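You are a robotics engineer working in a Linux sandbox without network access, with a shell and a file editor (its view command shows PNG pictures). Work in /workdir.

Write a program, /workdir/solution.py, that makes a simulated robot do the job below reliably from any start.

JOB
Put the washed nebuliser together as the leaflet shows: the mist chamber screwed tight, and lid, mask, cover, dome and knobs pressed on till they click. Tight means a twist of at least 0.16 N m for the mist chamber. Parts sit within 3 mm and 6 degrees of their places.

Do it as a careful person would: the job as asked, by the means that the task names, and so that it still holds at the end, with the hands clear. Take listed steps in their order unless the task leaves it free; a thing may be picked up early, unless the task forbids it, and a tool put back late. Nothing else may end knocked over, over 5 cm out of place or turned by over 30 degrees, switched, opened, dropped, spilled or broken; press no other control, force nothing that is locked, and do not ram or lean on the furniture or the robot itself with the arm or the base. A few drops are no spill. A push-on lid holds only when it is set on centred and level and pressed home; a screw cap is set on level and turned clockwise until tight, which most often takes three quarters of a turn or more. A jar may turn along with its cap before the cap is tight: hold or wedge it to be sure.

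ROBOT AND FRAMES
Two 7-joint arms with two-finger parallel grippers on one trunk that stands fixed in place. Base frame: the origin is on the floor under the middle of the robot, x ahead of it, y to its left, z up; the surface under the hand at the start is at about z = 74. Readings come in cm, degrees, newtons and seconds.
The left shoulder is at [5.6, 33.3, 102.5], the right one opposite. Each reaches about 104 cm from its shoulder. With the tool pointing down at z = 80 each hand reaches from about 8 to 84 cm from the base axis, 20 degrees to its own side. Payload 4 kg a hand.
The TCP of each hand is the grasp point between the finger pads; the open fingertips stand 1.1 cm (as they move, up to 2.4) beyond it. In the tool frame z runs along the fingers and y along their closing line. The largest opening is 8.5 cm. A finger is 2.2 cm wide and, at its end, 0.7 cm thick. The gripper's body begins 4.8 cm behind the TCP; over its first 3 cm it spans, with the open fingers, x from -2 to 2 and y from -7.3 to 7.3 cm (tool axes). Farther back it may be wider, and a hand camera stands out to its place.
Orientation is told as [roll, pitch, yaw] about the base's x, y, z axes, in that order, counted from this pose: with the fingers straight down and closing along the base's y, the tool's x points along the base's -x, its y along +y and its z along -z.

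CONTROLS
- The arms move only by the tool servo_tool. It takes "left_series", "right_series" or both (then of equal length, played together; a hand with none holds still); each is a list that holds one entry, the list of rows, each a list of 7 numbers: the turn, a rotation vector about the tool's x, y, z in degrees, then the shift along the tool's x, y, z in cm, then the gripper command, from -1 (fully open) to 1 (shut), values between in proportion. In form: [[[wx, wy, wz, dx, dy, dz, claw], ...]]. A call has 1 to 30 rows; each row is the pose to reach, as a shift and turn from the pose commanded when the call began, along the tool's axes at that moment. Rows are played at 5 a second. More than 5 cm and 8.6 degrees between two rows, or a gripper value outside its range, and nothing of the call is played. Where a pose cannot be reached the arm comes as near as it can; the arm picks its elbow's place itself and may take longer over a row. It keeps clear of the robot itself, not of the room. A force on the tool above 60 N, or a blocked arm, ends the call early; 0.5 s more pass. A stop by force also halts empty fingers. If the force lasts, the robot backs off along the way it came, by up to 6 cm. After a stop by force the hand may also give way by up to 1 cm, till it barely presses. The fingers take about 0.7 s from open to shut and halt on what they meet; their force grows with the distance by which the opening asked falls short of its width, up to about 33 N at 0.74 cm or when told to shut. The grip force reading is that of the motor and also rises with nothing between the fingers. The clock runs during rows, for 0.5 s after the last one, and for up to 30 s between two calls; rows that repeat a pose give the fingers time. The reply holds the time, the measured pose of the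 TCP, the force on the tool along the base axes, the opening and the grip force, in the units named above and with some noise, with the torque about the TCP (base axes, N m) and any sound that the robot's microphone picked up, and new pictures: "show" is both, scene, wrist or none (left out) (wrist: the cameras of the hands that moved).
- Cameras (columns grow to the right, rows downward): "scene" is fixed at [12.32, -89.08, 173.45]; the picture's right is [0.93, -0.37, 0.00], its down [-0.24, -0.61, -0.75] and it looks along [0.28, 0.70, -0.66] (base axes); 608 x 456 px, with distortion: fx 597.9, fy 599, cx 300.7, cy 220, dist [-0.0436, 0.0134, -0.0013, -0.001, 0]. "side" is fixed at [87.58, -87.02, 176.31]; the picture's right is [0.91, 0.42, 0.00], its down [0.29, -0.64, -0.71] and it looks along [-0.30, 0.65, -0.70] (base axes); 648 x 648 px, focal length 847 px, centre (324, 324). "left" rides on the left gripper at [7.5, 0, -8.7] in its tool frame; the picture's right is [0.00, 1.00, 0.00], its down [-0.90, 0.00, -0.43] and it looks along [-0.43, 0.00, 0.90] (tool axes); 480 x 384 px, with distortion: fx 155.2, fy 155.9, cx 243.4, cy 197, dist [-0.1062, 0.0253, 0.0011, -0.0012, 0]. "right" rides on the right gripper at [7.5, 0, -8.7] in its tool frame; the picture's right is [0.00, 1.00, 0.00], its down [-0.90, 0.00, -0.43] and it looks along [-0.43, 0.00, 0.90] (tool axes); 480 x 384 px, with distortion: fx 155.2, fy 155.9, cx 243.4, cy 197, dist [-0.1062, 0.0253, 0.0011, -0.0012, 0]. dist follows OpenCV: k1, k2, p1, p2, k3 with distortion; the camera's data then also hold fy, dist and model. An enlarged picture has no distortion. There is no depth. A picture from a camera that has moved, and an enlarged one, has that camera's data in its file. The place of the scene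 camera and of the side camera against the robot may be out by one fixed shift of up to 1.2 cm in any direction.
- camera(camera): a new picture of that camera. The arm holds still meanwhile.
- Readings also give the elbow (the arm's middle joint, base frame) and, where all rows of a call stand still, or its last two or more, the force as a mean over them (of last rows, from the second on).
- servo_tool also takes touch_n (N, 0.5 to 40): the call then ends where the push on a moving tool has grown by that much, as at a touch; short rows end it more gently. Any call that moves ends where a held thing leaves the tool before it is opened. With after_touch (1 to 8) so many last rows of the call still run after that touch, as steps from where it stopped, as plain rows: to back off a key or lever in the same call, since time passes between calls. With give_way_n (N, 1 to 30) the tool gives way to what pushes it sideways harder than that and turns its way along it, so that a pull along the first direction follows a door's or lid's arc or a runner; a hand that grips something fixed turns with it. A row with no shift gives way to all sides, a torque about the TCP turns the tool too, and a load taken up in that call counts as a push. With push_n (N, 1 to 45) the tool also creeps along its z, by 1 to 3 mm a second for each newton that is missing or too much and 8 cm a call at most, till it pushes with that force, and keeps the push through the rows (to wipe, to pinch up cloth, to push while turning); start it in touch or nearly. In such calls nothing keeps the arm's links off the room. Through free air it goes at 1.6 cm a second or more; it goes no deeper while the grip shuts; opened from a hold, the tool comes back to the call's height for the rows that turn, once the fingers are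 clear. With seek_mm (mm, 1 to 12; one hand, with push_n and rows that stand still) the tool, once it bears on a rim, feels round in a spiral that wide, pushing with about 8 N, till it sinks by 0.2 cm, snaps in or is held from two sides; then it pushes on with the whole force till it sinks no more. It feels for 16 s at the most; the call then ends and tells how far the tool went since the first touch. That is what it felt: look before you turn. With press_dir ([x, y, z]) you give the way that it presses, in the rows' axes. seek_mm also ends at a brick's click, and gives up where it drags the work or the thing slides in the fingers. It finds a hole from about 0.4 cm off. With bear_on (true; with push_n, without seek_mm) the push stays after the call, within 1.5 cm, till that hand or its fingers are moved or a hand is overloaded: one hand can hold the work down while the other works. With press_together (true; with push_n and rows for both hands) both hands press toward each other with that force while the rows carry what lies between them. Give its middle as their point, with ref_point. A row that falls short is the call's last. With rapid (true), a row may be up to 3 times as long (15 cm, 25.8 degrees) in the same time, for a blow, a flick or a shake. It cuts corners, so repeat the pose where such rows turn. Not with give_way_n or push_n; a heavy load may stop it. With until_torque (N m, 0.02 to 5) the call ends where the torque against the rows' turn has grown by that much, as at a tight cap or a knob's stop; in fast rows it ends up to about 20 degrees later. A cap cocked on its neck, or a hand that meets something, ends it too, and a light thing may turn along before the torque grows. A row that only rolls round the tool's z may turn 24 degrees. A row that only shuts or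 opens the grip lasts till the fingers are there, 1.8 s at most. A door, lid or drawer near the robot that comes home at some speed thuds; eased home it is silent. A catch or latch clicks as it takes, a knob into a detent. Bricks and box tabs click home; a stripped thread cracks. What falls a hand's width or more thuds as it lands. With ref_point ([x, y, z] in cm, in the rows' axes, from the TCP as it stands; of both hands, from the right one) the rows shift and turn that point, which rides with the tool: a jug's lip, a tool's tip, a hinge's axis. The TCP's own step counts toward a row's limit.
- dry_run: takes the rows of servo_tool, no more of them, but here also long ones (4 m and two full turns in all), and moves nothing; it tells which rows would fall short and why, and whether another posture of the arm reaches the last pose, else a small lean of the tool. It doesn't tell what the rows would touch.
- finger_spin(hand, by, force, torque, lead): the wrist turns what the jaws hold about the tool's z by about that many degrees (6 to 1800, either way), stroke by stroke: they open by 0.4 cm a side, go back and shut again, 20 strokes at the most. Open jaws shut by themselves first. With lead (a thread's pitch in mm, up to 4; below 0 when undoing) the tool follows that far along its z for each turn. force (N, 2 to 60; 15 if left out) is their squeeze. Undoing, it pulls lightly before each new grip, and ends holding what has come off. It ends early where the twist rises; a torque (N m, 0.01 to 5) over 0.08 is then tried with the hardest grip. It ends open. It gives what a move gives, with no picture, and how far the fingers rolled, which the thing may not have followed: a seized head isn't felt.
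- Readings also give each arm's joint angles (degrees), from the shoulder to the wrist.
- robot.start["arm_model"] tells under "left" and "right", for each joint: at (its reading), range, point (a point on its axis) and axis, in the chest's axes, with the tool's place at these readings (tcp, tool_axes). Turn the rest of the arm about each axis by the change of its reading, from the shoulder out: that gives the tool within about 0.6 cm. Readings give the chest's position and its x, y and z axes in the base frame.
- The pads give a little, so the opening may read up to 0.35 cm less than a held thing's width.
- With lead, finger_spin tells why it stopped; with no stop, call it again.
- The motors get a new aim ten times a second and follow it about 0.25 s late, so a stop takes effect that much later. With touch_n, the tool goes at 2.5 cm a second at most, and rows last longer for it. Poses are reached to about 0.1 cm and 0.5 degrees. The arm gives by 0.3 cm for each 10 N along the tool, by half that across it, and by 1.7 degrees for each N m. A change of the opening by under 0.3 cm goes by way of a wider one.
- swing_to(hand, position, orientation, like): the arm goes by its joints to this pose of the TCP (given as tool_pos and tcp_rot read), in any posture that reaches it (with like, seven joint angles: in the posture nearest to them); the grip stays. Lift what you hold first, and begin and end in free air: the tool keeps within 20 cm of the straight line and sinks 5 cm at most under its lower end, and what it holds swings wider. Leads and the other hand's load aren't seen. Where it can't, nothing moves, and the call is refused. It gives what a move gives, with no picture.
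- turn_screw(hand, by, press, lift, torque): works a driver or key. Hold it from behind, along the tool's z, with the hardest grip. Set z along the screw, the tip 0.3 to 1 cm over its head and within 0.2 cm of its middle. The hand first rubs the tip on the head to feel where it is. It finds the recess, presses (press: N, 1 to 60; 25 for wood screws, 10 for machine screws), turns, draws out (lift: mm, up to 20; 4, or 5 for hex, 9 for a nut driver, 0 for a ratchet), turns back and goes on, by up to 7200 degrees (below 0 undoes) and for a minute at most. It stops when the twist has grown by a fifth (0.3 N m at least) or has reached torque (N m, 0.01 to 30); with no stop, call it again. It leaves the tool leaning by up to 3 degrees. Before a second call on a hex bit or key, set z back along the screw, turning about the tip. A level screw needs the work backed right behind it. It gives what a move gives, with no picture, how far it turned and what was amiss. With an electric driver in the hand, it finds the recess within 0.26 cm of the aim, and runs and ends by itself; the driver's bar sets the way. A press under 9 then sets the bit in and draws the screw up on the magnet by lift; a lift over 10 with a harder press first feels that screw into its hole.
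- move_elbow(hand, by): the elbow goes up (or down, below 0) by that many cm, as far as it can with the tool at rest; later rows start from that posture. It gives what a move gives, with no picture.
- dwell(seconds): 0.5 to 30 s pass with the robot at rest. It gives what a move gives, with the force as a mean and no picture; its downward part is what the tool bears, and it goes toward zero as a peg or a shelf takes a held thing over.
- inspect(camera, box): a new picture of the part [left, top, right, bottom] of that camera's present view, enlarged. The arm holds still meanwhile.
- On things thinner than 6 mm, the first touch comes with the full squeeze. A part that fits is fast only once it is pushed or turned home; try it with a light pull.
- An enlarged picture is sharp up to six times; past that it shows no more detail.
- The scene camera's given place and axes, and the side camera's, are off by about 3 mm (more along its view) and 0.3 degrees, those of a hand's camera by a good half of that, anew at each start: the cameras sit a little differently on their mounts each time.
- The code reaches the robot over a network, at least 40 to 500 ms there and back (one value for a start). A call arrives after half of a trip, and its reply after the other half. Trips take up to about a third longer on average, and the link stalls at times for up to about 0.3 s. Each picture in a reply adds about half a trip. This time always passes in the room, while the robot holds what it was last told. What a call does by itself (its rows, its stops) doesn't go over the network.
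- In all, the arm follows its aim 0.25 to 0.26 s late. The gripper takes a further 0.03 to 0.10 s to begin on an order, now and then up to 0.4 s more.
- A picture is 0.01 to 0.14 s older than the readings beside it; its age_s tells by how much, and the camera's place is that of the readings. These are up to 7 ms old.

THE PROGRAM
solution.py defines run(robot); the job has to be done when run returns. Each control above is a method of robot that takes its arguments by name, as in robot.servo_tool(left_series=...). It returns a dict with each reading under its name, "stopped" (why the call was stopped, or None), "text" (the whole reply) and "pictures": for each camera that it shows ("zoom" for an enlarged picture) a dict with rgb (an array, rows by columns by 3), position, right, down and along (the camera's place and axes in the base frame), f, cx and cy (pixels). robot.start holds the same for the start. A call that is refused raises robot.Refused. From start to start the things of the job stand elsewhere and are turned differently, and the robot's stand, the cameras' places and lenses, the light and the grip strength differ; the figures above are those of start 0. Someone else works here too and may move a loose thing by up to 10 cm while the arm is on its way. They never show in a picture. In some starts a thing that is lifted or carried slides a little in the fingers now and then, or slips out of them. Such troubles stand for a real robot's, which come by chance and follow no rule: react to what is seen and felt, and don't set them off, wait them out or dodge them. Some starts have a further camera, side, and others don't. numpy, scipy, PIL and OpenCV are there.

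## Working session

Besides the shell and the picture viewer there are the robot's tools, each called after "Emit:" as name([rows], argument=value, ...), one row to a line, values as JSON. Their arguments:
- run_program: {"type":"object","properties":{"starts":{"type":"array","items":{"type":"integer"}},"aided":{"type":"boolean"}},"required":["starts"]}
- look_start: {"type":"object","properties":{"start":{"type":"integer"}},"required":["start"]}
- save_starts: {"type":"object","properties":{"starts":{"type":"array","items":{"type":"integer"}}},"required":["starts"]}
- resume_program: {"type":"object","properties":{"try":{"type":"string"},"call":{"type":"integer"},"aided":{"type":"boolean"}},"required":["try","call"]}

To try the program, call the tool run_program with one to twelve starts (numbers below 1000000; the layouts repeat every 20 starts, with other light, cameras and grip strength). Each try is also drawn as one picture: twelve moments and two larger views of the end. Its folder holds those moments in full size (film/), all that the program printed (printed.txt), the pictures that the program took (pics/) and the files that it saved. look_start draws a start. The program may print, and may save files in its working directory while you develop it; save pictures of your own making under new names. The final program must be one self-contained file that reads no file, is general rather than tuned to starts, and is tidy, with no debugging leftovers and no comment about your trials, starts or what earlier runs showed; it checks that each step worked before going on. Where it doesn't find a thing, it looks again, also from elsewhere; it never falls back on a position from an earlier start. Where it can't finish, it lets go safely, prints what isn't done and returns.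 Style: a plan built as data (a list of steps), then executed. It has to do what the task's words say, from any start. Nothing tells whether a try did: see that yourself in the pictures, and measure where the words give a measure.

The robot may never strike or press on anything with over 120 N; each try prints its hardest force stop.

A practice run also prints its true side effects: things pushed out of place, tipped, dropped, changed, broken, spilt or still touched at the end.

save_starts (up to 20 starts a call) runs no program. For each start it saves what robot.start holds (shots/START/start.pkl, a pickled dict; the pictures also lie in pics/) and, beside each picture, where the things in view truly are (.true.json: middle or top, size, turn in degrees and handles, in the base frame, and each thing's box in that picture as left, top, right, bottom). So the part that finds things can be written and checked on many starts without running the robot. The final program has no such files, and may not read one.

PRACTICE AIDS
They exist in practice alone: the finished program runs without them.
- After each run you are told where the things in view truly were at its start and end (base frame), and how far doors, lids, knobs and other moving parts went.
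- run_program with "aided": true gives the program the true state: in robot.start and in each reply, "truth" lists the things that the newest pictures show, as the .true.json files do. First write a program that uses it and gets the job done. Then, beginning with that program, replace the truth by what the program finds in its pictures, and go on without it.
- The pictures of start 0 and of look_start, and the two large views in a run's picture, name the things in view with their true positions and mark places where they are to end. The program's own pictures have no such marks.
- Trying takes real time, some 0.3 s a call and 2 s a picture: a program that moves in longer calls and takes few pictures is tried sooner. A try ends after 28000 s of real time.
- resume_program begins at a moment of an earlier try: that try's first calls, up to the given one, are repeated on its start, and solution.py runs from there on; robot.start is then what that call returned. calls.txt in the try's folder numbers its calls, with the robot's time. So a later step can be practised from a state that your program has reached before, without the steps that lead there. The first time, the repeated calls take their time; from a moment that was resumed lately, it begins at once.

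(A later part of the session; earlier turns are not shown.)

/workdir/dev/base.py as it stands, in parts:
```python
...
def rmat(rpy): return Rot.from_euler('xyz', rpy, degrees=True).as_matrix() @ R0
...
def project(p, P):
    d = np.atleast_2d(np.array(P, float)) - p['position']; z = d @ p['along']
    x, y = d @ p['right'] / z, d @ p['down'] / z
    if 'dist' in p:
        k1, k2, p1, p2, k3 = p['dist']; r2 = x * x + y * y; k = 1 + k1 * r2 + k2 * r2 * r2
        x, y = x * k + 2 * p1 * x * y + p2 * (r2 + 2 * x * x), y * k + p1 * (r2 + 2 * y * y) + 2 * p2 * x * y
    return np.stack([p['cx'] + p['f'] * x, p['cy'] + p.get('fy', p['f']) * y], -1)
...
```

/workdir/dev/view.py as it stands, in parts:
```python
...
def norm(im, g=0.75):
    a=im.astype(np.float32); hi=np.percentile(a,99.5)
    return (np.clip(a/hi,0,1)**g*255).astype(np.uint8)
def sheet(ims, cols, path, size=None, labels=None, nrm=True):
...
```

Emit:
run_program(starts=[6], aided=true)

```text
start 6: the program ran to its end; ended at 97 s after 58 calls; force stops 0; side effects: none; picture: runs/009_start6/film.png
truly, at the start (base frame, cm): nebuliser unit middle [43.2, -7.3, 78.6], turned -99.0 degrees; tank seal middle [27.7, -10.0, 74.7], turned 147.0 degrees; solution cup middle [57.1, 30.2, 75.8], turned -4.0 degrees; splash guard middle [36.8, -24.5, 75.6], turned 170.0 degrees; air duct middle [63.7, -30.8, 76.0], turned 101.0 degrees; air filter middle [48.7, -33.5, 75.0], turned -177.0 degrees; water float middle [58.8, -37.8, 75.2], turned 21.0 degrees; mist chamber middle [36.3, 12.4, 77.7], turned -51.0 degrees; chamber lid middle [36.7, 27.5, 75.7], turned 7.0 degrees; round face mask middle [49.6, 16.9, 76.7], turned -21.0 degrees; filter cover middle [61.5, -2.8, 75.2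], turned 135.0 degrees; float dome middle [56.0, -20.5, 75.7], turned 133.0 degrees; control knob middle [25.0, -19.9, 74.9], turned -151.0 degrees; control knob middle [22.7, -34.3, 74.9], turned -99.0 degrees; battery pack middle [60.0, -57.0, 80.8], turned -90.0 degrees; black plug middle [44.6, -61.0, 74.7], turned -90.0 degrees
truly, at the end (base frame, cm): nebuliser unit middle [43.2, -7.3, 78.6], turned -99.0 degrees; tank seal middle [27.7, -10.0, 74.7], turned 147.0 degrees; solution cup middle [57.1, 30.2, 75.8], turned -4.0 degrees; splash guard middle [36.8, -24.5, 75.6], turned 170.0 degrees; air duct middle [63.7, -30.8, 76.0], turned 101.0 degrees; air filter middle [48.7, -33.5, 75.0], turned -177.0 degrees; water float middle [58.8, -37.8, 75.2], turned 21.0 degrees; mist chamber middle [36.6, 12.9, 77.7], turned -49.0 degrees; chamber lid middle [36.6, 27.7, 75.7], turned 9.0 degrees; round face mask middle [49.5, 17.0, 76.7], turned -22.0 degrees; filter cover middle [61.5, -2.8, 75.2], turned 135.0 degrees; float dome middle [56.0, -20.5, 75.7], turned 133.0 degrees; control knob middle [25.0, -19.9, 74.9], turned -151.0 degrees; control knob middle [22.7, -34.3, 74.9], turned -99.0 degrees; clamp bar middle [47.0, 38.5, 74.6], turned -90.0 degrees; thumb nut middle [31.5, 39.0, 74.8], turned 90.0 degrees
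time_s: 12.2
left_tool_pos: [40.1, 30.07, 104.14]
left_tcp_rot: [0.2, -0.1, 29.9]
left_wrist_force: [-0.2, -0.3, -0.4]
left_moment: [0.03, -0.02, -0.03]
left_grip_width: 8.52
left_gripper_force: 0.1
left_joint angles: [28.0, 5.5, 25.8, 102.1, -2.3, 72.9, 148.5]
left_elbow: [10.07, 31.51, 144.21]
right_tool_pos: [42.28, -4.73, 101.53]
right_tcp_rot: [-0.8, 60.0, -91.0]
right_wrist_force: [-0.2, -0.7, -0.3]
right_moment: [-0.02, -0.01, 0.05]
right_grip_width: 8.51
right_gripper_force: 0.1
right_joint angles: [-44.8, 69.9, -97.8, 116.2, 39.4, 32.4, 33.7]
right_elbow: [32.92, -61.83, 117.48]
right joints allow a turn about the tool's z of: [300.0, -170.0]
chest position: [-0.01, 0.01, 102.49]
chest axes: [[1.0, 0.0, 0.0], [0.0, 1.0, 0.0], [0.0, 0.0, 1.0]]
mist chamber grip 5.71 24.8 [0.1, -0.5, -1.3] [36.36, 12.67, 81.59]
chamber lid grip 2.37 24.6 [0.4, -0.4, 1.1] [36.85, 27.78, 78.46]
round face mask grip 5.74 25.0 [0.1, 0.6, 0.2] [49.62, 17.03, 80.19]
```

```bash
cd /workdir; cat > dev/g1.py <<'E'
import sys,pickle; sys.path.insert(0,'dev')
from base import *; from view import *
T,o=pickle.load(open('runs/009_start6/geo.pkl','rb'))
ks=list(o)[:27]
sheet([o[k]['rgb'] for k in ks],3,'v/a.png',(400,320),ks)
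T,o1=pickle.load(open('runs/007_start1/geo.pkl','rb'))
for k in o1:
    if k not in o: o[k]=o1[k]
# side views rectified on to the plane through the part's axis
def plane(p,half=4,ppc=60):
    tp,tr,h=p['tool']; R=rmat(tr); tp=np.array(tp); up=-R[:,2]; foot=tp-up*h
    v=foot+up*2-p['position']; side=np.cross(v,up); side/=np.linalg.norm(side)
    n=int(2*half*ppc); g=(np.arange(n)+.5)/ppc-half
    X,Y=np.meshgrid(g,-g)
    P=foot+X[...,None]*side+(Y[...,None]+3.5)*up
    uv=project(p,P.reshape(-1,3)).reshape(n,n,2).astype(np.float32)-.5
    im=norm(cv2.remap(p['rgb'],uv[...,0],uv[...,1],cv2.INTER_CUBIC)).copy()
    for k in range(-4,5):
        q=min(n-1,int((k+half)*ppc)); im[::3,q]=(255,0,0) if k==0 else (255,0,255)
    for k in range(0,8):
        q=min(n-1,int((half+3.5-k)*ppc)); im[q,::3]=(255,0,0) if k==0 else (255,0,255)
    return im
ks=[k for k in o if k[1]=='side' and k[0]!='air filter']
sheet([plane(o[k]) for k in ks],4,'v/b.png',None,ks,nrm=False)
pickle.dump(o,open('dev/profiles.pkl','wb'))
E
python3 dev/g1.py
```

```text
(no output)
```

View /workdir/v/a.png

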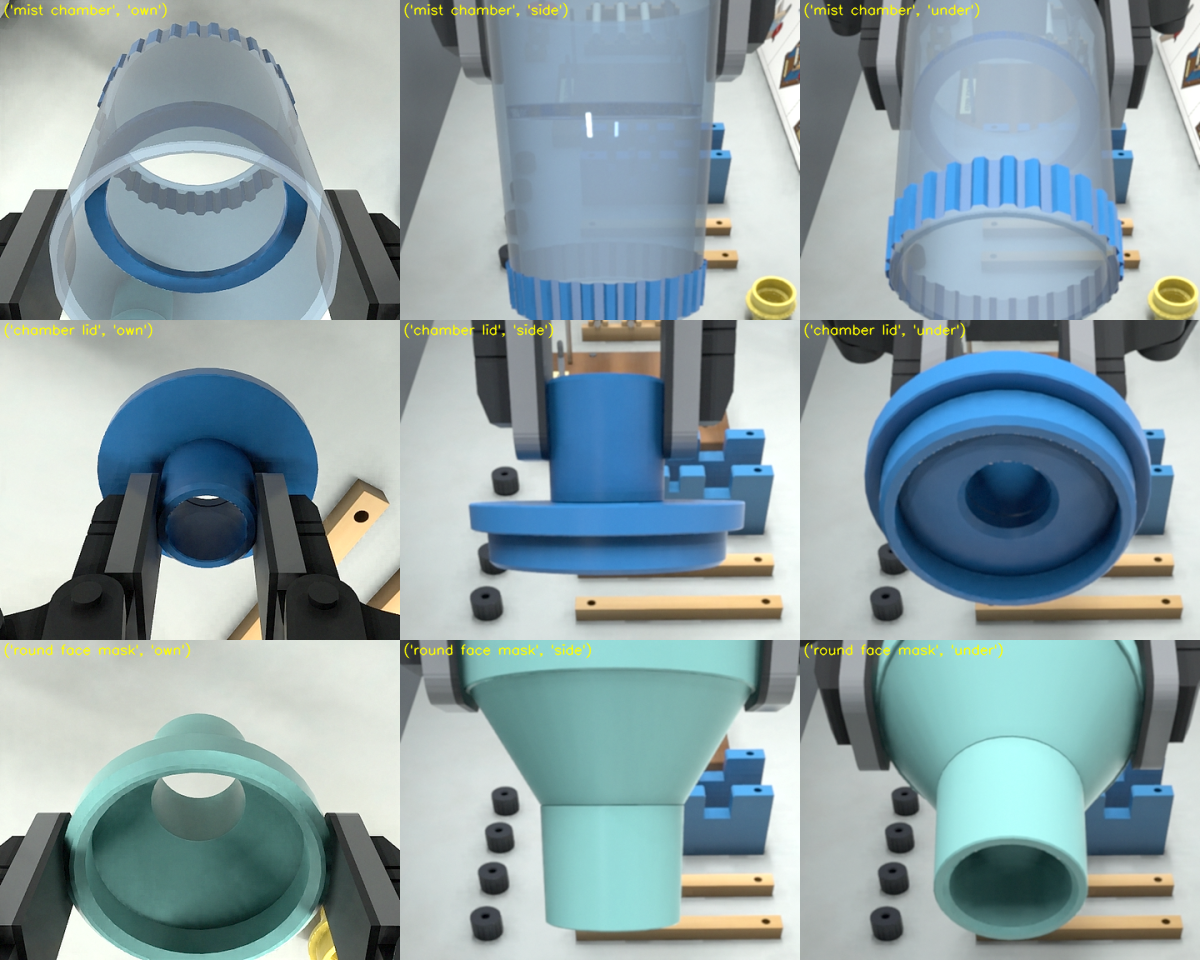

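View /workdir/v/b.png

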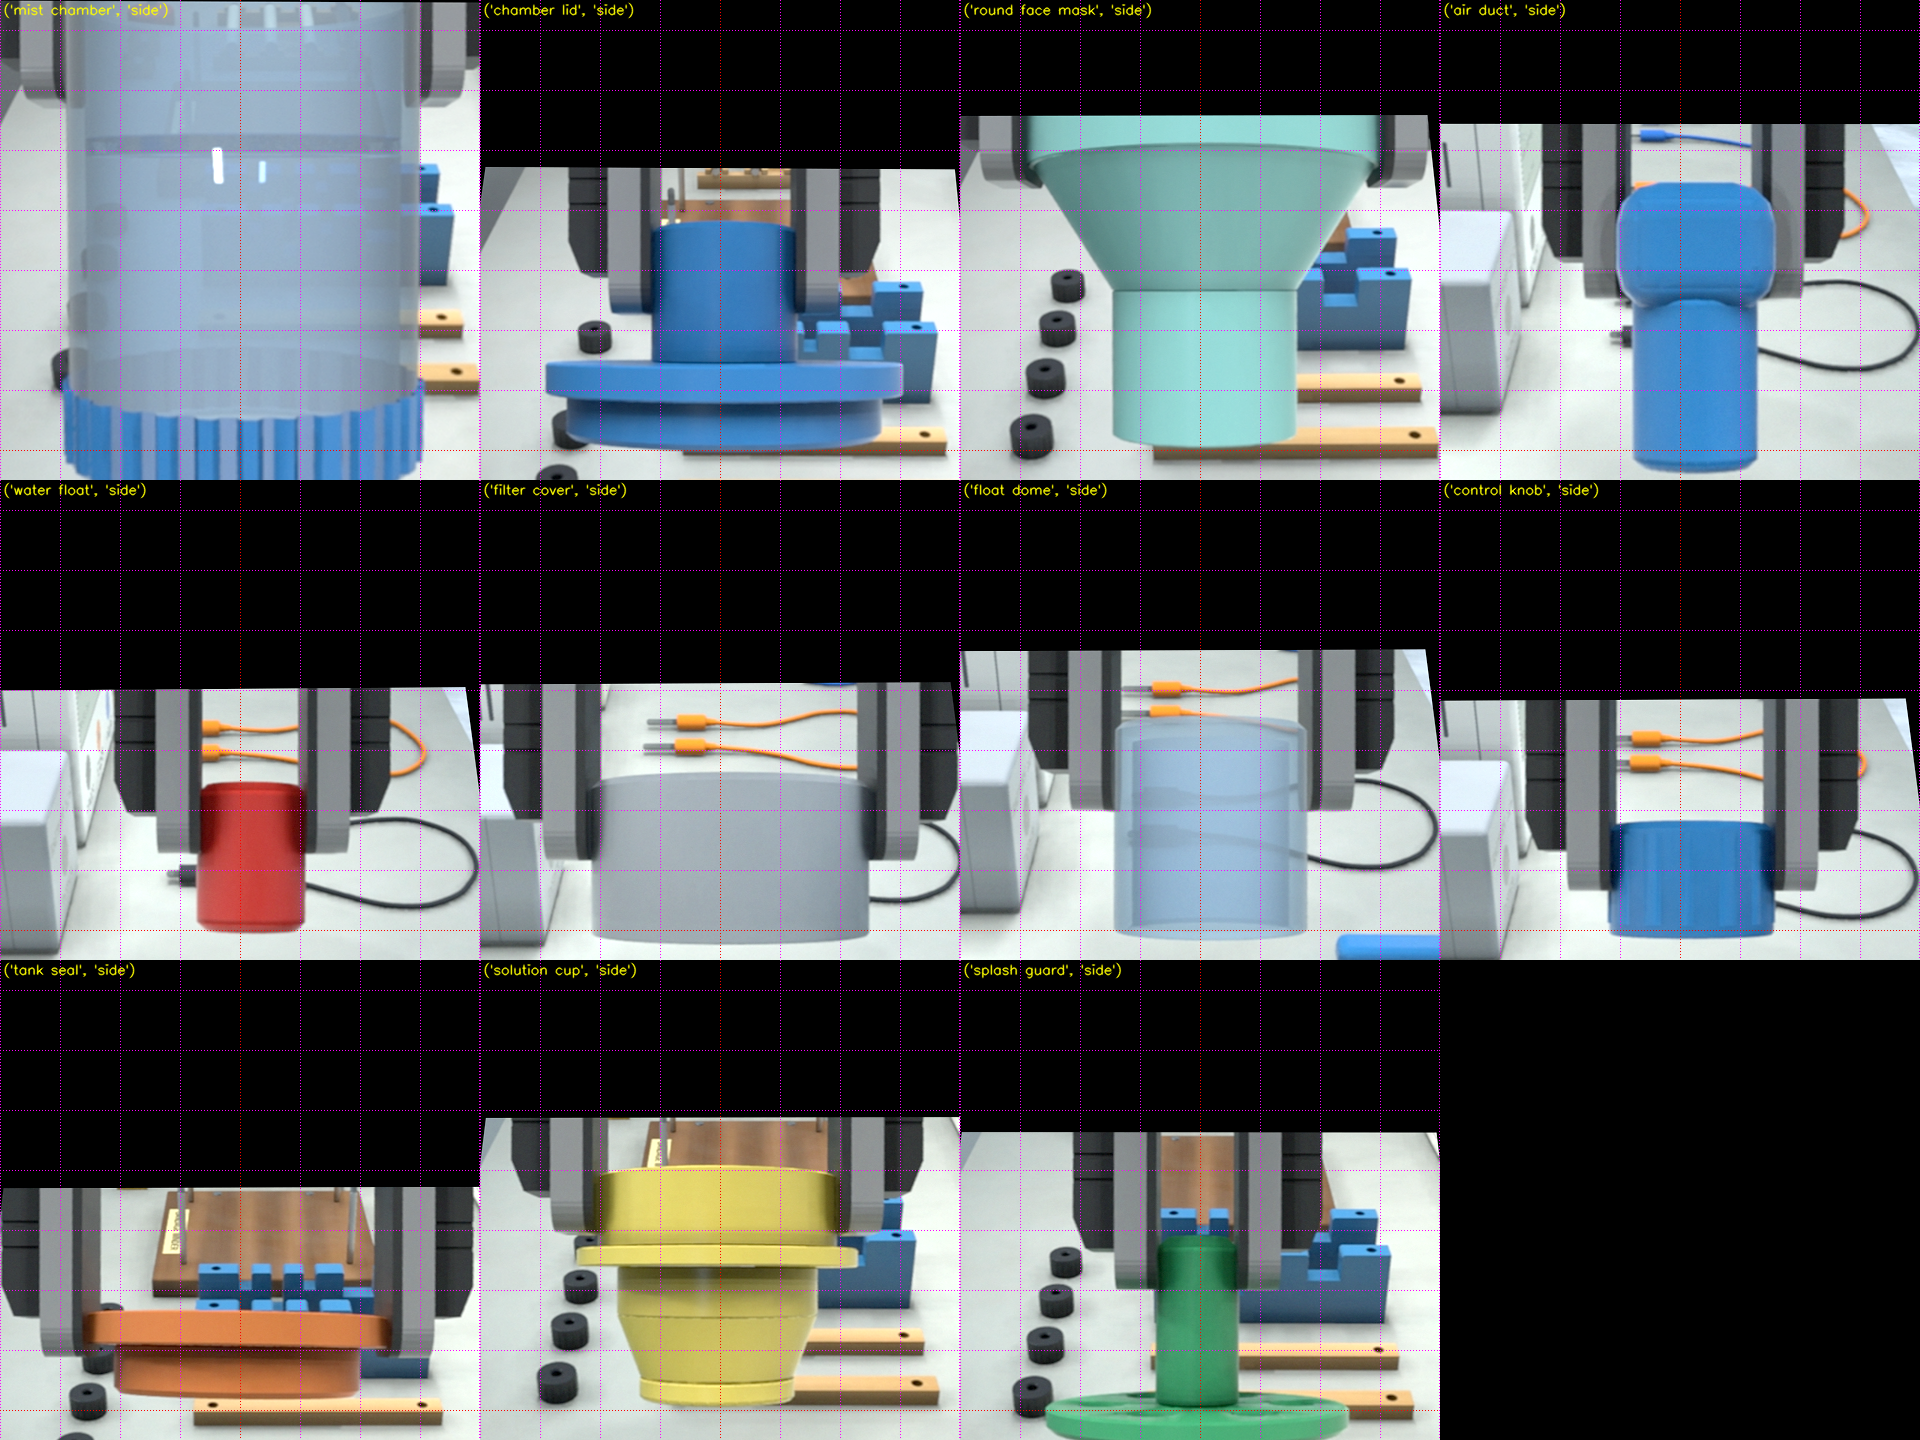

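```bash
cd /workdir; cat > dev/vis.py <<'E'
import numpy as np, cv2, math
from scipy.spatial.transform import Rotation as Rot
UP = np.array([0.0, 0.0, 1.0])

def unit_vec(v):
    return v / np.maximum(np.linalg.norm(v, axis=-1, keepdims=True), 1e-9)

class View:
    def __init__(self, pic, mount=np.zeros(6)):
        self.pic = pic
        self.rgb = pic['rgb']
        self.f = np.array([pic['f'], pic.get('fy', pic['f'])], float)
        self.c = np.array([pic['cx'], pic['cy']], float)
        self.dist = pic.get('dist')
        self.axes0 = Rot.from_matrix(np.array([pic['right'], pic['down'], pic['along']], float).T).as_matrix()
        self.eye0 = np.array(pic['position'], float)
        self.remount(mount)
        self.tone = cv2.GaussianBlur(np.log(self.rgb.astype(np.float32) + 12), (0, 0), 0.9)

    def remount(self, mount):
        self.eye = self.eye0 + self.axes0 @ mount[:3]
        self.axes = self.axes0 @ Rot.from_rotvec(mount[3:], degrees=True).as_matrix()

    def project(self, P):
        d = (np.asarray(P, float) - self.eye) @ self.axes
        xy = d[..., :2] / np.maximum(d[..., 2:], 1e-3)
        if self.dist is not None:
            k1, k2, p1, p2, k3 = self.dist
            x, y = xy[..., 0], xy[..., 1]
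            r2 = x * x + y * y
            k = 1 + r2 * (k1 + r2 * (k2 + r2 * k3))
            xy = np.stack([x * k + 2 * p1 * x * y + p2 * (r2 + 2 * x * x),
                           y * k + p1 * (r2 + 2 * y * y) + 2 * p2 * x * y], -1)
        return xy * self.f + self.c

    def sample(self, img, uv):
        uv = (uv - 0.5).astype(np.float32)
        return cv2.remap(img, uv[..., 0], uv[..., 1], cv2.INTER_LINEAR, borderMode=cv2.BORDER_REPLICATE)

    def inside(self, uv, margin=3):
        h, w = self.rgb.shape[:2]
        return (uv[..., 0] > margin) & (uv[..., 0] < w - margin) & (uv[..., 1] > margin) & (uv[..., 1] < h - margin)

def blocked(profile, P, eye):
    """Which of the points P (in the shape's frame) the turned shape hides from the eye."""
    d = eye - P
    length = np.linalg.norm(d, axis=1, keepdims=True)
    d = d / length
    hit = np.zeros(len(P), bool)
    for (r0, z0), (r1, z1) in zip(profile, profile[1:]):
        with np.errstate(all='ignore'):
            if abs(z1 - z0) < 1e-6:
                t = (z0 - P[:, 2]) / d[:, 2]
                r = np.hypot(P[:, 0] + t * d[:, 0], P[:, 1] + t * d[:, 1])
                hit |= (t > 0.03) & (r > min(r0, r1)) & (r < max(r0, r1))
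            else:
                k = (r1 - r0) / (z1 - z0)
                rp = r0 + k * (P[:, 2] - z0)
                a = d[:, 0] ** 2 + d[:, 1] ** 2 - (k * d[:, 2]) ** 2
                b = P[:, 0] * d[:, 0] + P[:, 1] * d[:, 1] - k * d[:, 2] * rp
                root = np.sqrt(b * b - a * (P[:, 0] ** 2 + P[:, 1] ** 2 - rp ** 2))
                for t in ((-b - root) / a, (-b + root) / a):
                    z = P[:, 2] + t * d[:, 2]
                    hit |= (t > 0.03) & (z > min(z0, z1)) & (z < max(z0, z1))
    return hit

def turned_edges(profile, eye, spacing=0.15, clear=False):
    """Points and tangents on the edges of a turned shape that the eye sees, in the shape's frame."""
    pts, tans, ids = [], [], []
    for i,(r, z) in enumerate(profile):
        if r > 0.05 and (i == 0 or (r, z) != profile[0]):
            a = np.linspace(0, 2 * np.pi, max(16, int(2 * np.pi * r / spacing)), endpoint=False)
            pts.append(np.stack([r * np.cos(a), r * np.sin(a), np.full_like(a, z)], 1))
            tans.append(np.stack([-np.sin(a), np.cos(a), 0 * a], 1)); ids.append(np.full(len(a), i))
    far, bearing = math.hypot(eye[0], eye[1]), math.atan2(eye[1], eye[0])
    for i,((r0, z0), (r1, z1)) in enumerate(zip(profile, profile[1:])):
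        if abs(z1 - z0) < 0.25:
            continue
        cos = (r0 + (r1 - r0) / (z1 - z0) * (eye[2] - z0)) / max(far, 1e-6)
        if abs(cos) < 0.95:
            n = max(2, int(abs(z1 - z0) / spacing))
            s = (np.arange(n)[:, None] + 0.5) / n
            for a in (bearing + math.acos(cos), bearing - math.acos(cos)):
                p0 = np.array([r0 * math.cos(a), r0 * math.sin(a), z0])
                p1 = np.array([r1 * math.cos(a), r1 * math.sin(a), z1])
                pts.append(p0 + s * (p1 - p0))
                tans.append(np.tile(unit_vec(p1 - p0), (n, 1))); ids.append(np.full(n, 100+i))
    P, T, I = np.vstack(pts), np.vstack(tans), np.concatenate(ids)
    keep = np.ones(len(P), bool) if clear else ~blocked(profile, P, eye)
    return P[keep], T[keep], I[keep]

def normals(view, P, T):
    uv = view.project(P)
    t = unit_vec(view.project(P + 0.01 * T) - uv)
    return uv, np.stack([-t[:, 1], t[:, 0]], 1)

def find_edges(view, uv, n, reach):
    """Offset along n of the best edge near each point, and its strength."""
    s = np.arange(-reach - 1.5, reach + 1.6, 0.5)
    t = np.stack([n[:, 1], -n[:, 0]], 1)
    line = uv[:, None] + s[None, :, None] * n[:, None]
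    prof = sum(view.sample(view.tone, line + k * t[:, None]) for k in (-2, 0, 2)) / 3
    g = np.linalg.norm(prof[:, 4:] - prof[:, :-4], axis=2)
    s = s[2:-2]
    peak = (g[:, 1:-1] >= g[:, :-2]) & (g[:, 1:-1] > g[:, 2:])
    score = np.where(peak, np.sqrt(g[:, 1:-1]) * np.exp(-0.7 * (s[1:-1] / reach) ** 2), 0)
    j = score.argmax(1) + 1
    i = np.arange(len(uv))
    a, b, c = g[i, j - 1], g[i, j], g[i, j + 1]
    return s[j] + 0.25 * (a - c) / np.minimum(a - 2 * b + c, -1e-9) * (score.max(1) > 0), np.where(score.max(1) > 0, b, 0)
E
cat > dev/g2.py <<'E'
import sys,pickle; sys.path.insert(0,'dev')
from vis import *; from view import sheet,norm
from scipy.optimize import least_squares
T,o=pickle.load(open('runs/006_start1/geo.pkl','rb'))
U=T[0]; c=np.array(U['centre']); 
views=[View(p) for rd,p in o if 'dist' not in p]
par=dict(top=80.5,tx=-6.3,ty=.7,fx=1.2,fy=-.3,d1x=-1.4,d1y=5.1,d2x=3.1,d2y=5.1,ax=8.5,ay=3.6,k1x=3.6,k1y=-4.75,k2x=8.8,k2y=-4.25,
 tri=2.1,tro=2.6,th=2.7,tfr=3.2,tfh=.8,tdr=.9,fri=.95,fro=1.27,fh=1.4,dri=.95,dro=1.27,dh=1.5,ari=1.7,aro=2.0,ah=1.4,kr=.3,kh=1.3,
 m0=0,m1=0,m2=0,m3=0,m4=0,m5=0)
names=list(par)
def shapes(q):
    well=lambda a:[(q[a+'ri'],0),(q[a+'ri'],q[a+'h']),(q[a+'ro'],q[a+'h']),(q[a+'ro'],0)]
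    return [('t',[(0,0),(q['tdr'],0),(q['tri'],0),(q['tri'],q['th']),(q['tro'],q['th']),(q['tro'],q['tfh']),(q['tfr'],q['tfh']),(q['tfr'],0)]),
     ('f',well('f')),('d1',well('d')),('d2',well('d')),('a',well('a')),('k1',[(0,q['kh']),(q['kr'],q['kh']),(q['kr'],0)]),('k2',[(0,q['kh']),(q['kr'],q['kh']),(q['kr'],0)])]
Ru=Rot.from_euler('z',U['yaw'],degrees=True).as_matrix()
def org(q,n): return np.array([c[0],c[1],q['top']])+Ru@[q[n+'x'],q[n+'y'],0]
x=np.array(list(par.values()),float)
for it,reach in enumerate((14,12,10,8,6,5,4,3,3,2.5,2.5)):
    q=dict(zip(names,x)); obs=[]; ims=[]
    for v in views:
        v.remount(x[-6:]); im=norm(v.rgb).copy()
        for si,(n,prof) in enumerate(shapes(q)):
            O=org(q,n); P,Tn,I=turned_edges(prof,v.eye-O,0.1)
            uv,nn=normals(v,P+O,Tn); k=v.inside(uv,8)
            if k.sum()<10: continue
            P,I,uv,nn=P[k],I[k],uv[k],nn[k]
            off,g=find_edges(v,uv,nn,reach)
            dark=v.sample(v.tone,uv[None])[0].mean(1)
            for u in uv: im[int(u[1]),int(u[0])]=(255,0,0)
            pr=np.array(prof); i0=I%100; i1=np.where(I>=100,i0+1,i0)
            dz=pr[i1,1]-pr[i0,1]; s=np.where(I>=100,(P[:,2]-pr[i0,1])/np.where(dz==0,1,dz),0)
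            obs.append((v,si,i0,i1,s,np.arctan2(P[:,1],P[:,0]),uv+off[:,None]*nn,nn,np.sqrt(np.clip(g/.15,0,1))*(g<1.2)))
        ims.append(im)
    free=np.array([it>=3 or n[-1] in 'xy' or n[0]=='m' or n=='top' for n in names])
    def res(y):
        xx=x.copy(); xx[free]=y; q=dict(zip(names,xx)); sh=shapes(q); out=[]
        for v in views: v.remount(xx[-6:])
        for v,si,i0,i1,s,a,tg,nn,w in obs:
            pr=np.array(sh[si][1]); rz=pr[i0]+(pr[i1]-pr[i0])*s[:,None]
            P=np.stack([rz[:,0]*np.cos(a),rz[:,0]*np.sin(a),rz[:,1]],1)+org(q,sh[si][0])
            out.append(((v.project(P)-tg)*nn).sum(1)*w)
        out.append(xx[-6:]/[.1,.1,.02,.1,.1,.1])
        return np.concatenate(out)
    r=least_squares(res,x[free],loss='cauchy',f_scale=max(.7,reach/4),max_nfev=8); x[free]=r.x
    print(it,np.median(abs(r.fun)))
print({n:round(float(v),3) for n,v in zip(names,x)})
sheet(ims[:4]+ims[6:10]+ims[18:22],4,'v/a.png',nrm=False)
E
time python3 dev/g2.py
```

```text
0 2.8778060298090713
1 2.1327361595389838
2 1.708231446689232
3 1.000616125038161
4 0.697723780646613
5 0.6150036702337184
6 0.5567202707145333
7 0.4891937887342718
8 0.48481785223535584
9 0.4407614459739879
10 0.44046464823475395
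{'top': 68.594, 'tx': -6.125, 'ty': 0.805, 'fx': 1.317, 'fy': -0.409, 'd1x': -1.293, 'd1y': 5.029, 'd2x': 3.33, 'd2y': 5.025, 'ax': 8.564, 'ay': 3.606, 'k1x': 3.725, 'k1y': -4.636, 'k2x': 8.955, 'k2y': -4.039, 'tri': 2.112, 'tro': 2.513, 'th': 2.485, 'tfr': 3.116, 'tfh': 0.716, 'tdr': 0.898, 'fri': 0.965, 'fro': 1.278, 'fh': 1.274, 'dri': 0.943, 'dro': 1.258, 'dh': 1.279, 'ari': 1.665, 'aro': 1.979, 'ah': 1.282, 'kr': 0.295, 'kh': 1.075, 'm0': 0.138, 'm1': -5.063, 'm2': 11.176, 'm3': -0.023, 'm4': -0.212, 'm5': 0.205}
real	1m13.309s
user	1m26.087s
sys	0m1.296s
```

View /workdir/v/a.png

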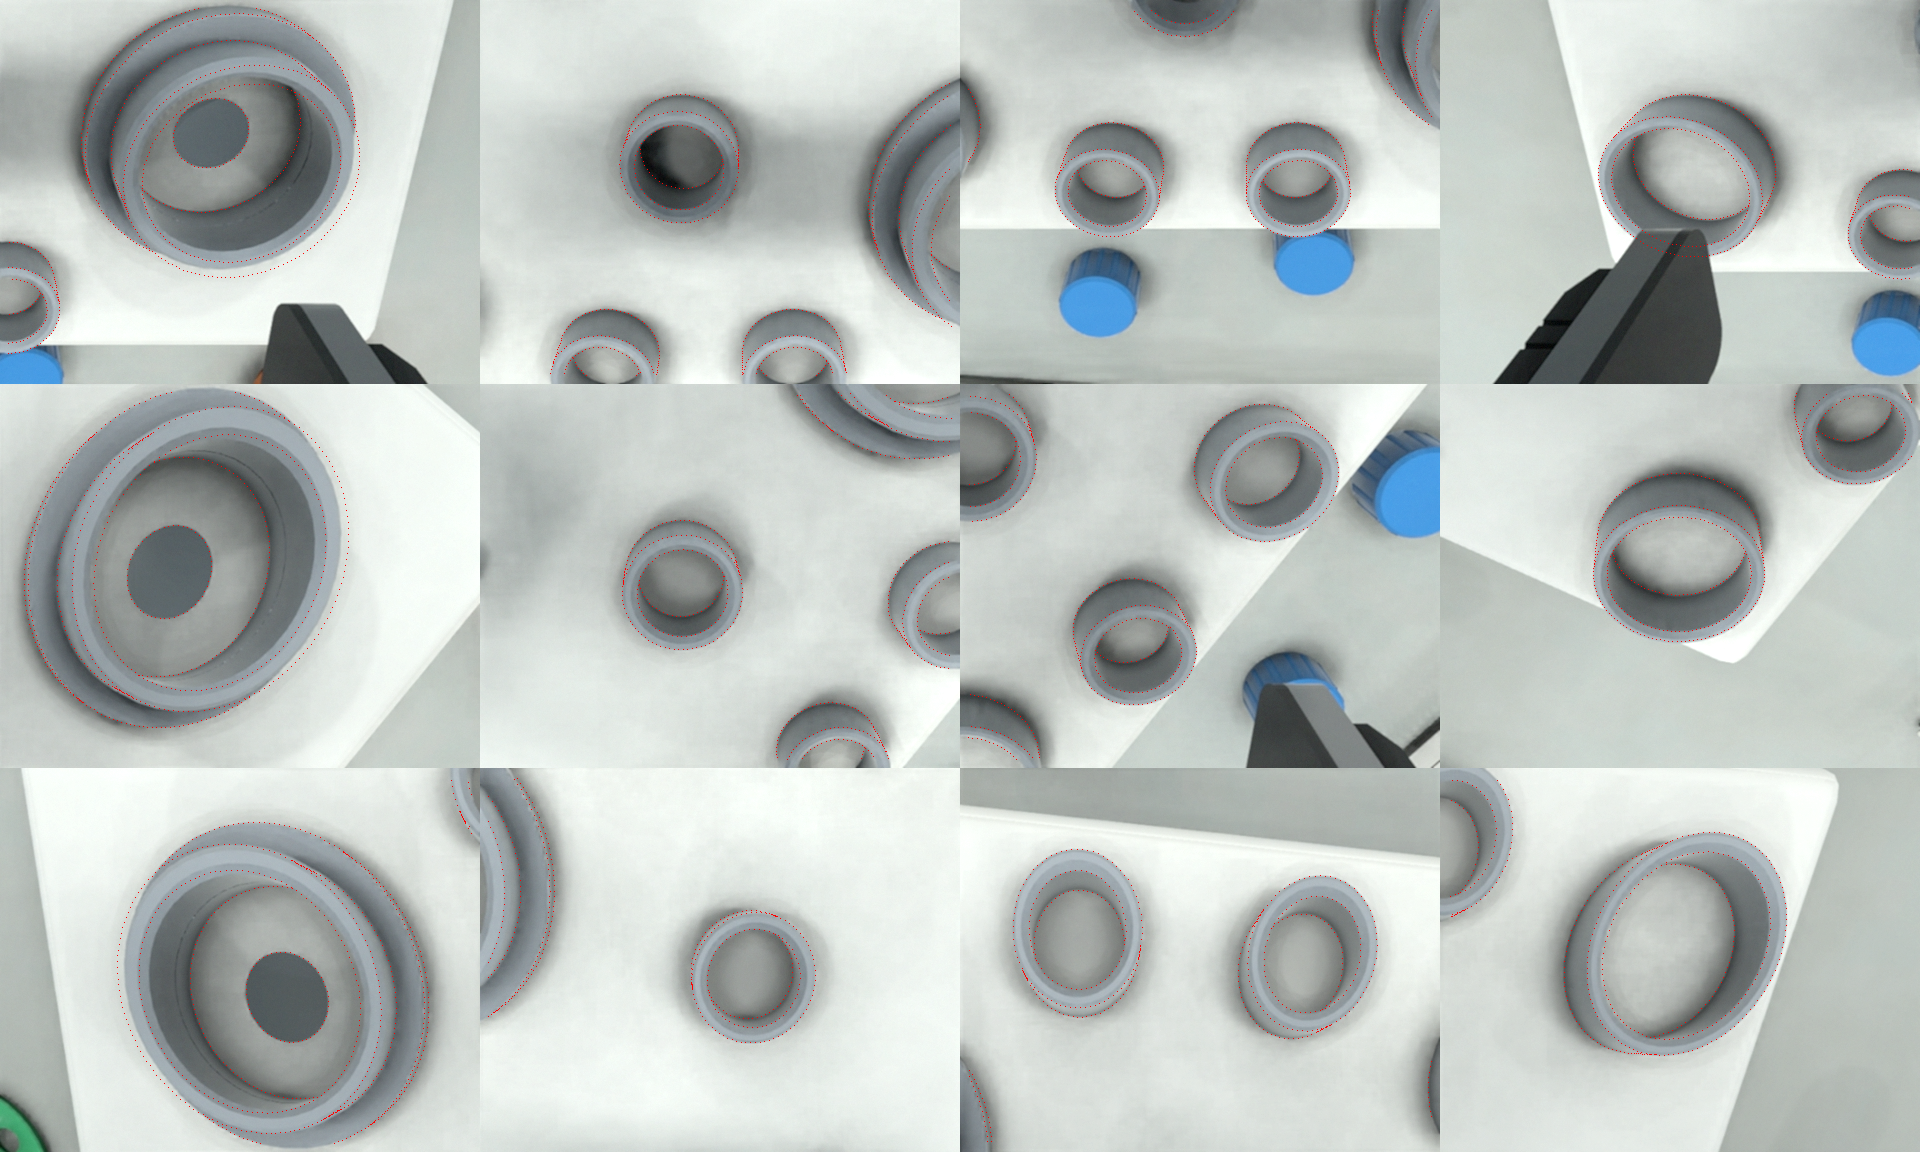

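```bash
cd /workdir; sed -i "s/top=80.5,tx=-6.3,ty=.7,fx=1.2,fy=-.3,d1x=-1.4,d1y=5.1,d2x=3.1,d2y=5.1,ax=8.5,ay=3.6,k1x=3.6,k1y=-4.75,k2x=8.8,k2y=-4.25/top=81,tx=-6.12,ty=.8,fx=1.32,fy=-.41,d1x=-1.3,d1y=5.03,d2x=3.33,d2y=5.03,ax=8.56,ay=3.6,k1x=3.72,k1y=-4.64,k2x=8.95,k2y=-4.04/; s/tro=2.6,th=2.7,tfr=3.2,tfh=.8/tro=2.55,th=2.2,tfr=3.12,tfh=.7/; s/fh=1.4/fh=1.3/; s/dh=1.5/dh=1.3/; s/ah=1.4/ah=1.3/; s/kh=1.3/kh=1.1/; s/m0=0,m1=0,m2=0,m3=0,m4=0,m5=0/m0=.138,m1=-.2,m2=-.05,m3=-.02,m4=-.2,m5=.2/; s/free=np.array(\[it>=3 or n\[-1\] in 'xy' or n\[0\]=='m' or n=='top' for n in names\])/free=np.array([n!='top' and (it>=2 or n[-1] in 'xy' or n[0]=='m') for n in names])/; s/(14,12,10,8,6,5,4,3,3,2.5,2.5)/(12,8,5,4,3,2.5)/; s/\[.1,.1,.02,.1,.1,.1\]/[.2,.2,.2,.2,.2,.2]/" dev/g2.py; time python3 dev/g2.py
```

```text
0 2.883760201545787
1 1.8006262627374543
2 1.1094463129573326
3 0.8719786642422412
4 0.5959997674778252
5 0.42594811865052257
{'top': 81.0, 'tx': -6.15, 'ty': 0.767, 'fx': 1.38, 'fy': -0.366, 'd1x': -1.327, 'd1y': 5.108, 'd2x': 3.252, 'd2y': 5.074, 'ax': 8.568, 'ay': 3.67, 'k1x': 3.794, 'k1y': -4.601, 'k2x': 9.047, 'k2y': -3.885, 'tri': 2.132, 'tro': 2.531, 'th': 2.201, 'tfr': 3.098, 'tfh': 0.714, 'tdr': 0.912, 'fri': 0.971, 'fro': 1.256, 'fh': 1.244, 'dri': 0.942, 'dro': 1.25, 'dh': 1.31, 'ari': 1.688, 'aro': 2.015, 'ah': 1.243, 'kr': 0.295, 'kh': 1.24, 'm0': 0.009, 'm1': -0.243, 'm2': -0.229, 'm3': -0.465, 'm4': 0.188, 'm5': -0.03}
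real	0m46.167s
user	0m49.262s
sys	0m1.198s
```

```bash
cd /workdir; sed -i "s/m1=-.2,m2=-.05/m1=.272,m2=-.027/; s/(12,8,5,4,3,2.5)/(6,5,4,3,3,2.5)/" dev/g2.py; time python3 dev/g2.py
```

```text
0 0.913153694851879
1 0.8060466627818721
2 0.553597504744675
3 0.503452656606987
4 0.5037755077630901
5 0.4762659905365471
{'top': 81.0, 'tx': -6.105, 'ty': 0.786, 'fx': 1.327, 'fy': -0.392, 'd1x': -1.3, 'd1y': 5.017, 'd2x': 3.31, 'd2y': 5.03, 'ax': 8.533, 'ay': 3.637, 'k1x': 3.744, 'k1y': -4.599, 'k2x': 8.952, 'k2y': -3.981, 'tri': 2.101, 'tro': 2.56, 'th': 2.046, 'tfr': 3.104, 'tfh': 0.731, 'tdr': 0.896, 'fri': 0.962, 'fro': 1.276, 'fh': 1.259, 'dri': 0.936, 'dro': 1.253, 'dh': 1.267, 'ari': 1.661, 'aro': 1.971, 'ah': 1.278, 'kr': 0.294, 'kh': 1.072, 'm0': 0.09, 'm1': 0.279, 'm2': 0.038, 'm3': 0.002, 'm4': -0.101, 'm5': -0.011}
real	0m38.435s
user	0m43.967s
sys	0m1.014s
```

```bash
cd /workdir; cat > dev/reach.py <<'E'
import pickle, json, glob, numpy as np
S={'air filter':((8.53,3.63),81,3.3),'water float':((1.33,-.4),81,3.7),'filter cover':((8.53,3.63),81,3.4),'float dome':((1.33,-.4),81,4.3),'control knob':((8.95,-4),81,3.1),'air duct':((1,5),81,4.9),
'tank seal':((-6.1,.8),82.4,2.8),'solution cup':((-6.1,.8),81.5,5),'mist chamber':((-6.1,.8),84,7.5),'splash guard':((-6.1,.8),87.5,4.2),'chamber lid':((-6.1,.8),88.4,4.4),'round face mask':((-6.1,.8),89.8,6.1)}
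s=pickle.load(open('shots/0/start.pkl','rb')); m=s['arm_model']['right']; P=np.array(m['point'])
print(np.linalg.norm(P[3]-P[1]),np.linalg.norm(P[5]-P[3]),np.linalg.norm(P[5]-m['tcp']))
def d(p,sg): return np.linalg.norm(np.array(p)+[0,0,30.95]-[6,33*sg,102.5])
for i in range(20):
    th={}
    for f in glob.glob(f'shots/{i}/pics/*.true.json'):
        for t in json.load(open(f))['things']: th[(t['name'],tuple(t['centre']))]=t
    T=list(th.values()); U=[t for t in T if 'unit' in t['name']][0]; a=np.radians(U['yaw']); R=np.array([[np.cos(a),-np.sin(a)],[np.sin(a),np.cos(a)]])
    out=[]
    for t in T:
        if t['name'] in S:
            xy,z,h=S[t['name']]; q=U['centre'][:2]+R@xy
            v=[(d([*t['centre'][:2],74+h],sg),d([*t['centre'][:2],88],sg),d([*q,z+h+4],sg)) for sg in (1,-1)]
            ok=[25.5<x[0] and max(x)<71.5 for x in v]
            if not any(ok): out.append((t['name'],np.round(v,0).tolist()))
    print(i,out)
E
python3 dev/reach.py
```

```text
42.07303174243568 31.443915150629703 30.95000807754337
0 [('solution cup', [[74.0, 75.0, 61.0], [102.0, 103.0, 60.0]]), ('filter cover', [[83.0, 84.0, 52.0], [74.0, 76.0, 68.0]]), ('control knob', [[76.0, 77.0, 59.0], [74.0, 76.0, 73.0]])]
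1 []
2 []
3 []
4 []
5 [('mist chamber', [[54.0, 56.0, 72.0], [81.0, 83.0, 60.0]])]
6 []
7 []
8 []
9 []
10 []
11 []
12 []
13 []
14 [('solution cup', [[40.0, 43.0, 78.0], [73.0, 74.0, 57.0]]), ('splash guard', [[69.0, 71.0, 79.0], [73.0, 75.0, 59.0]]), ('chamber lid', [[63.0, 65.0, 79.0], [77.0, 79.0, 59.0]]), ('round face mask', [[49.0, 51.0, 80.0], [80.0, 81.0, 61.0]]), ('control knob', [[80.0, 81.0, 72.0], [76.0, 78.0, 66.0]])]
15 [('chamber lid', [[73.0, 75.0, 70.0], [76.0, 77.0, 55.0]])]
16 []
17 []
18 []
19 []
```

```bash
cd /workdir; python3 - <<'E'
import sys,pickle; sys.path.insert(0,'dev')
from view import *
ims=[];lab=[]
for i in range(20):
    s=pickle.load(open(f'shots/{i}/start.pkl','rb'))
    ims.append(s['pictures']['right' if i%2 else 'left']['rgb'][30:290]); lab.append(i)
sheet(ims,4,'v/a.png',None,lab,nrm=False)
E
```

```text
(no output)
```

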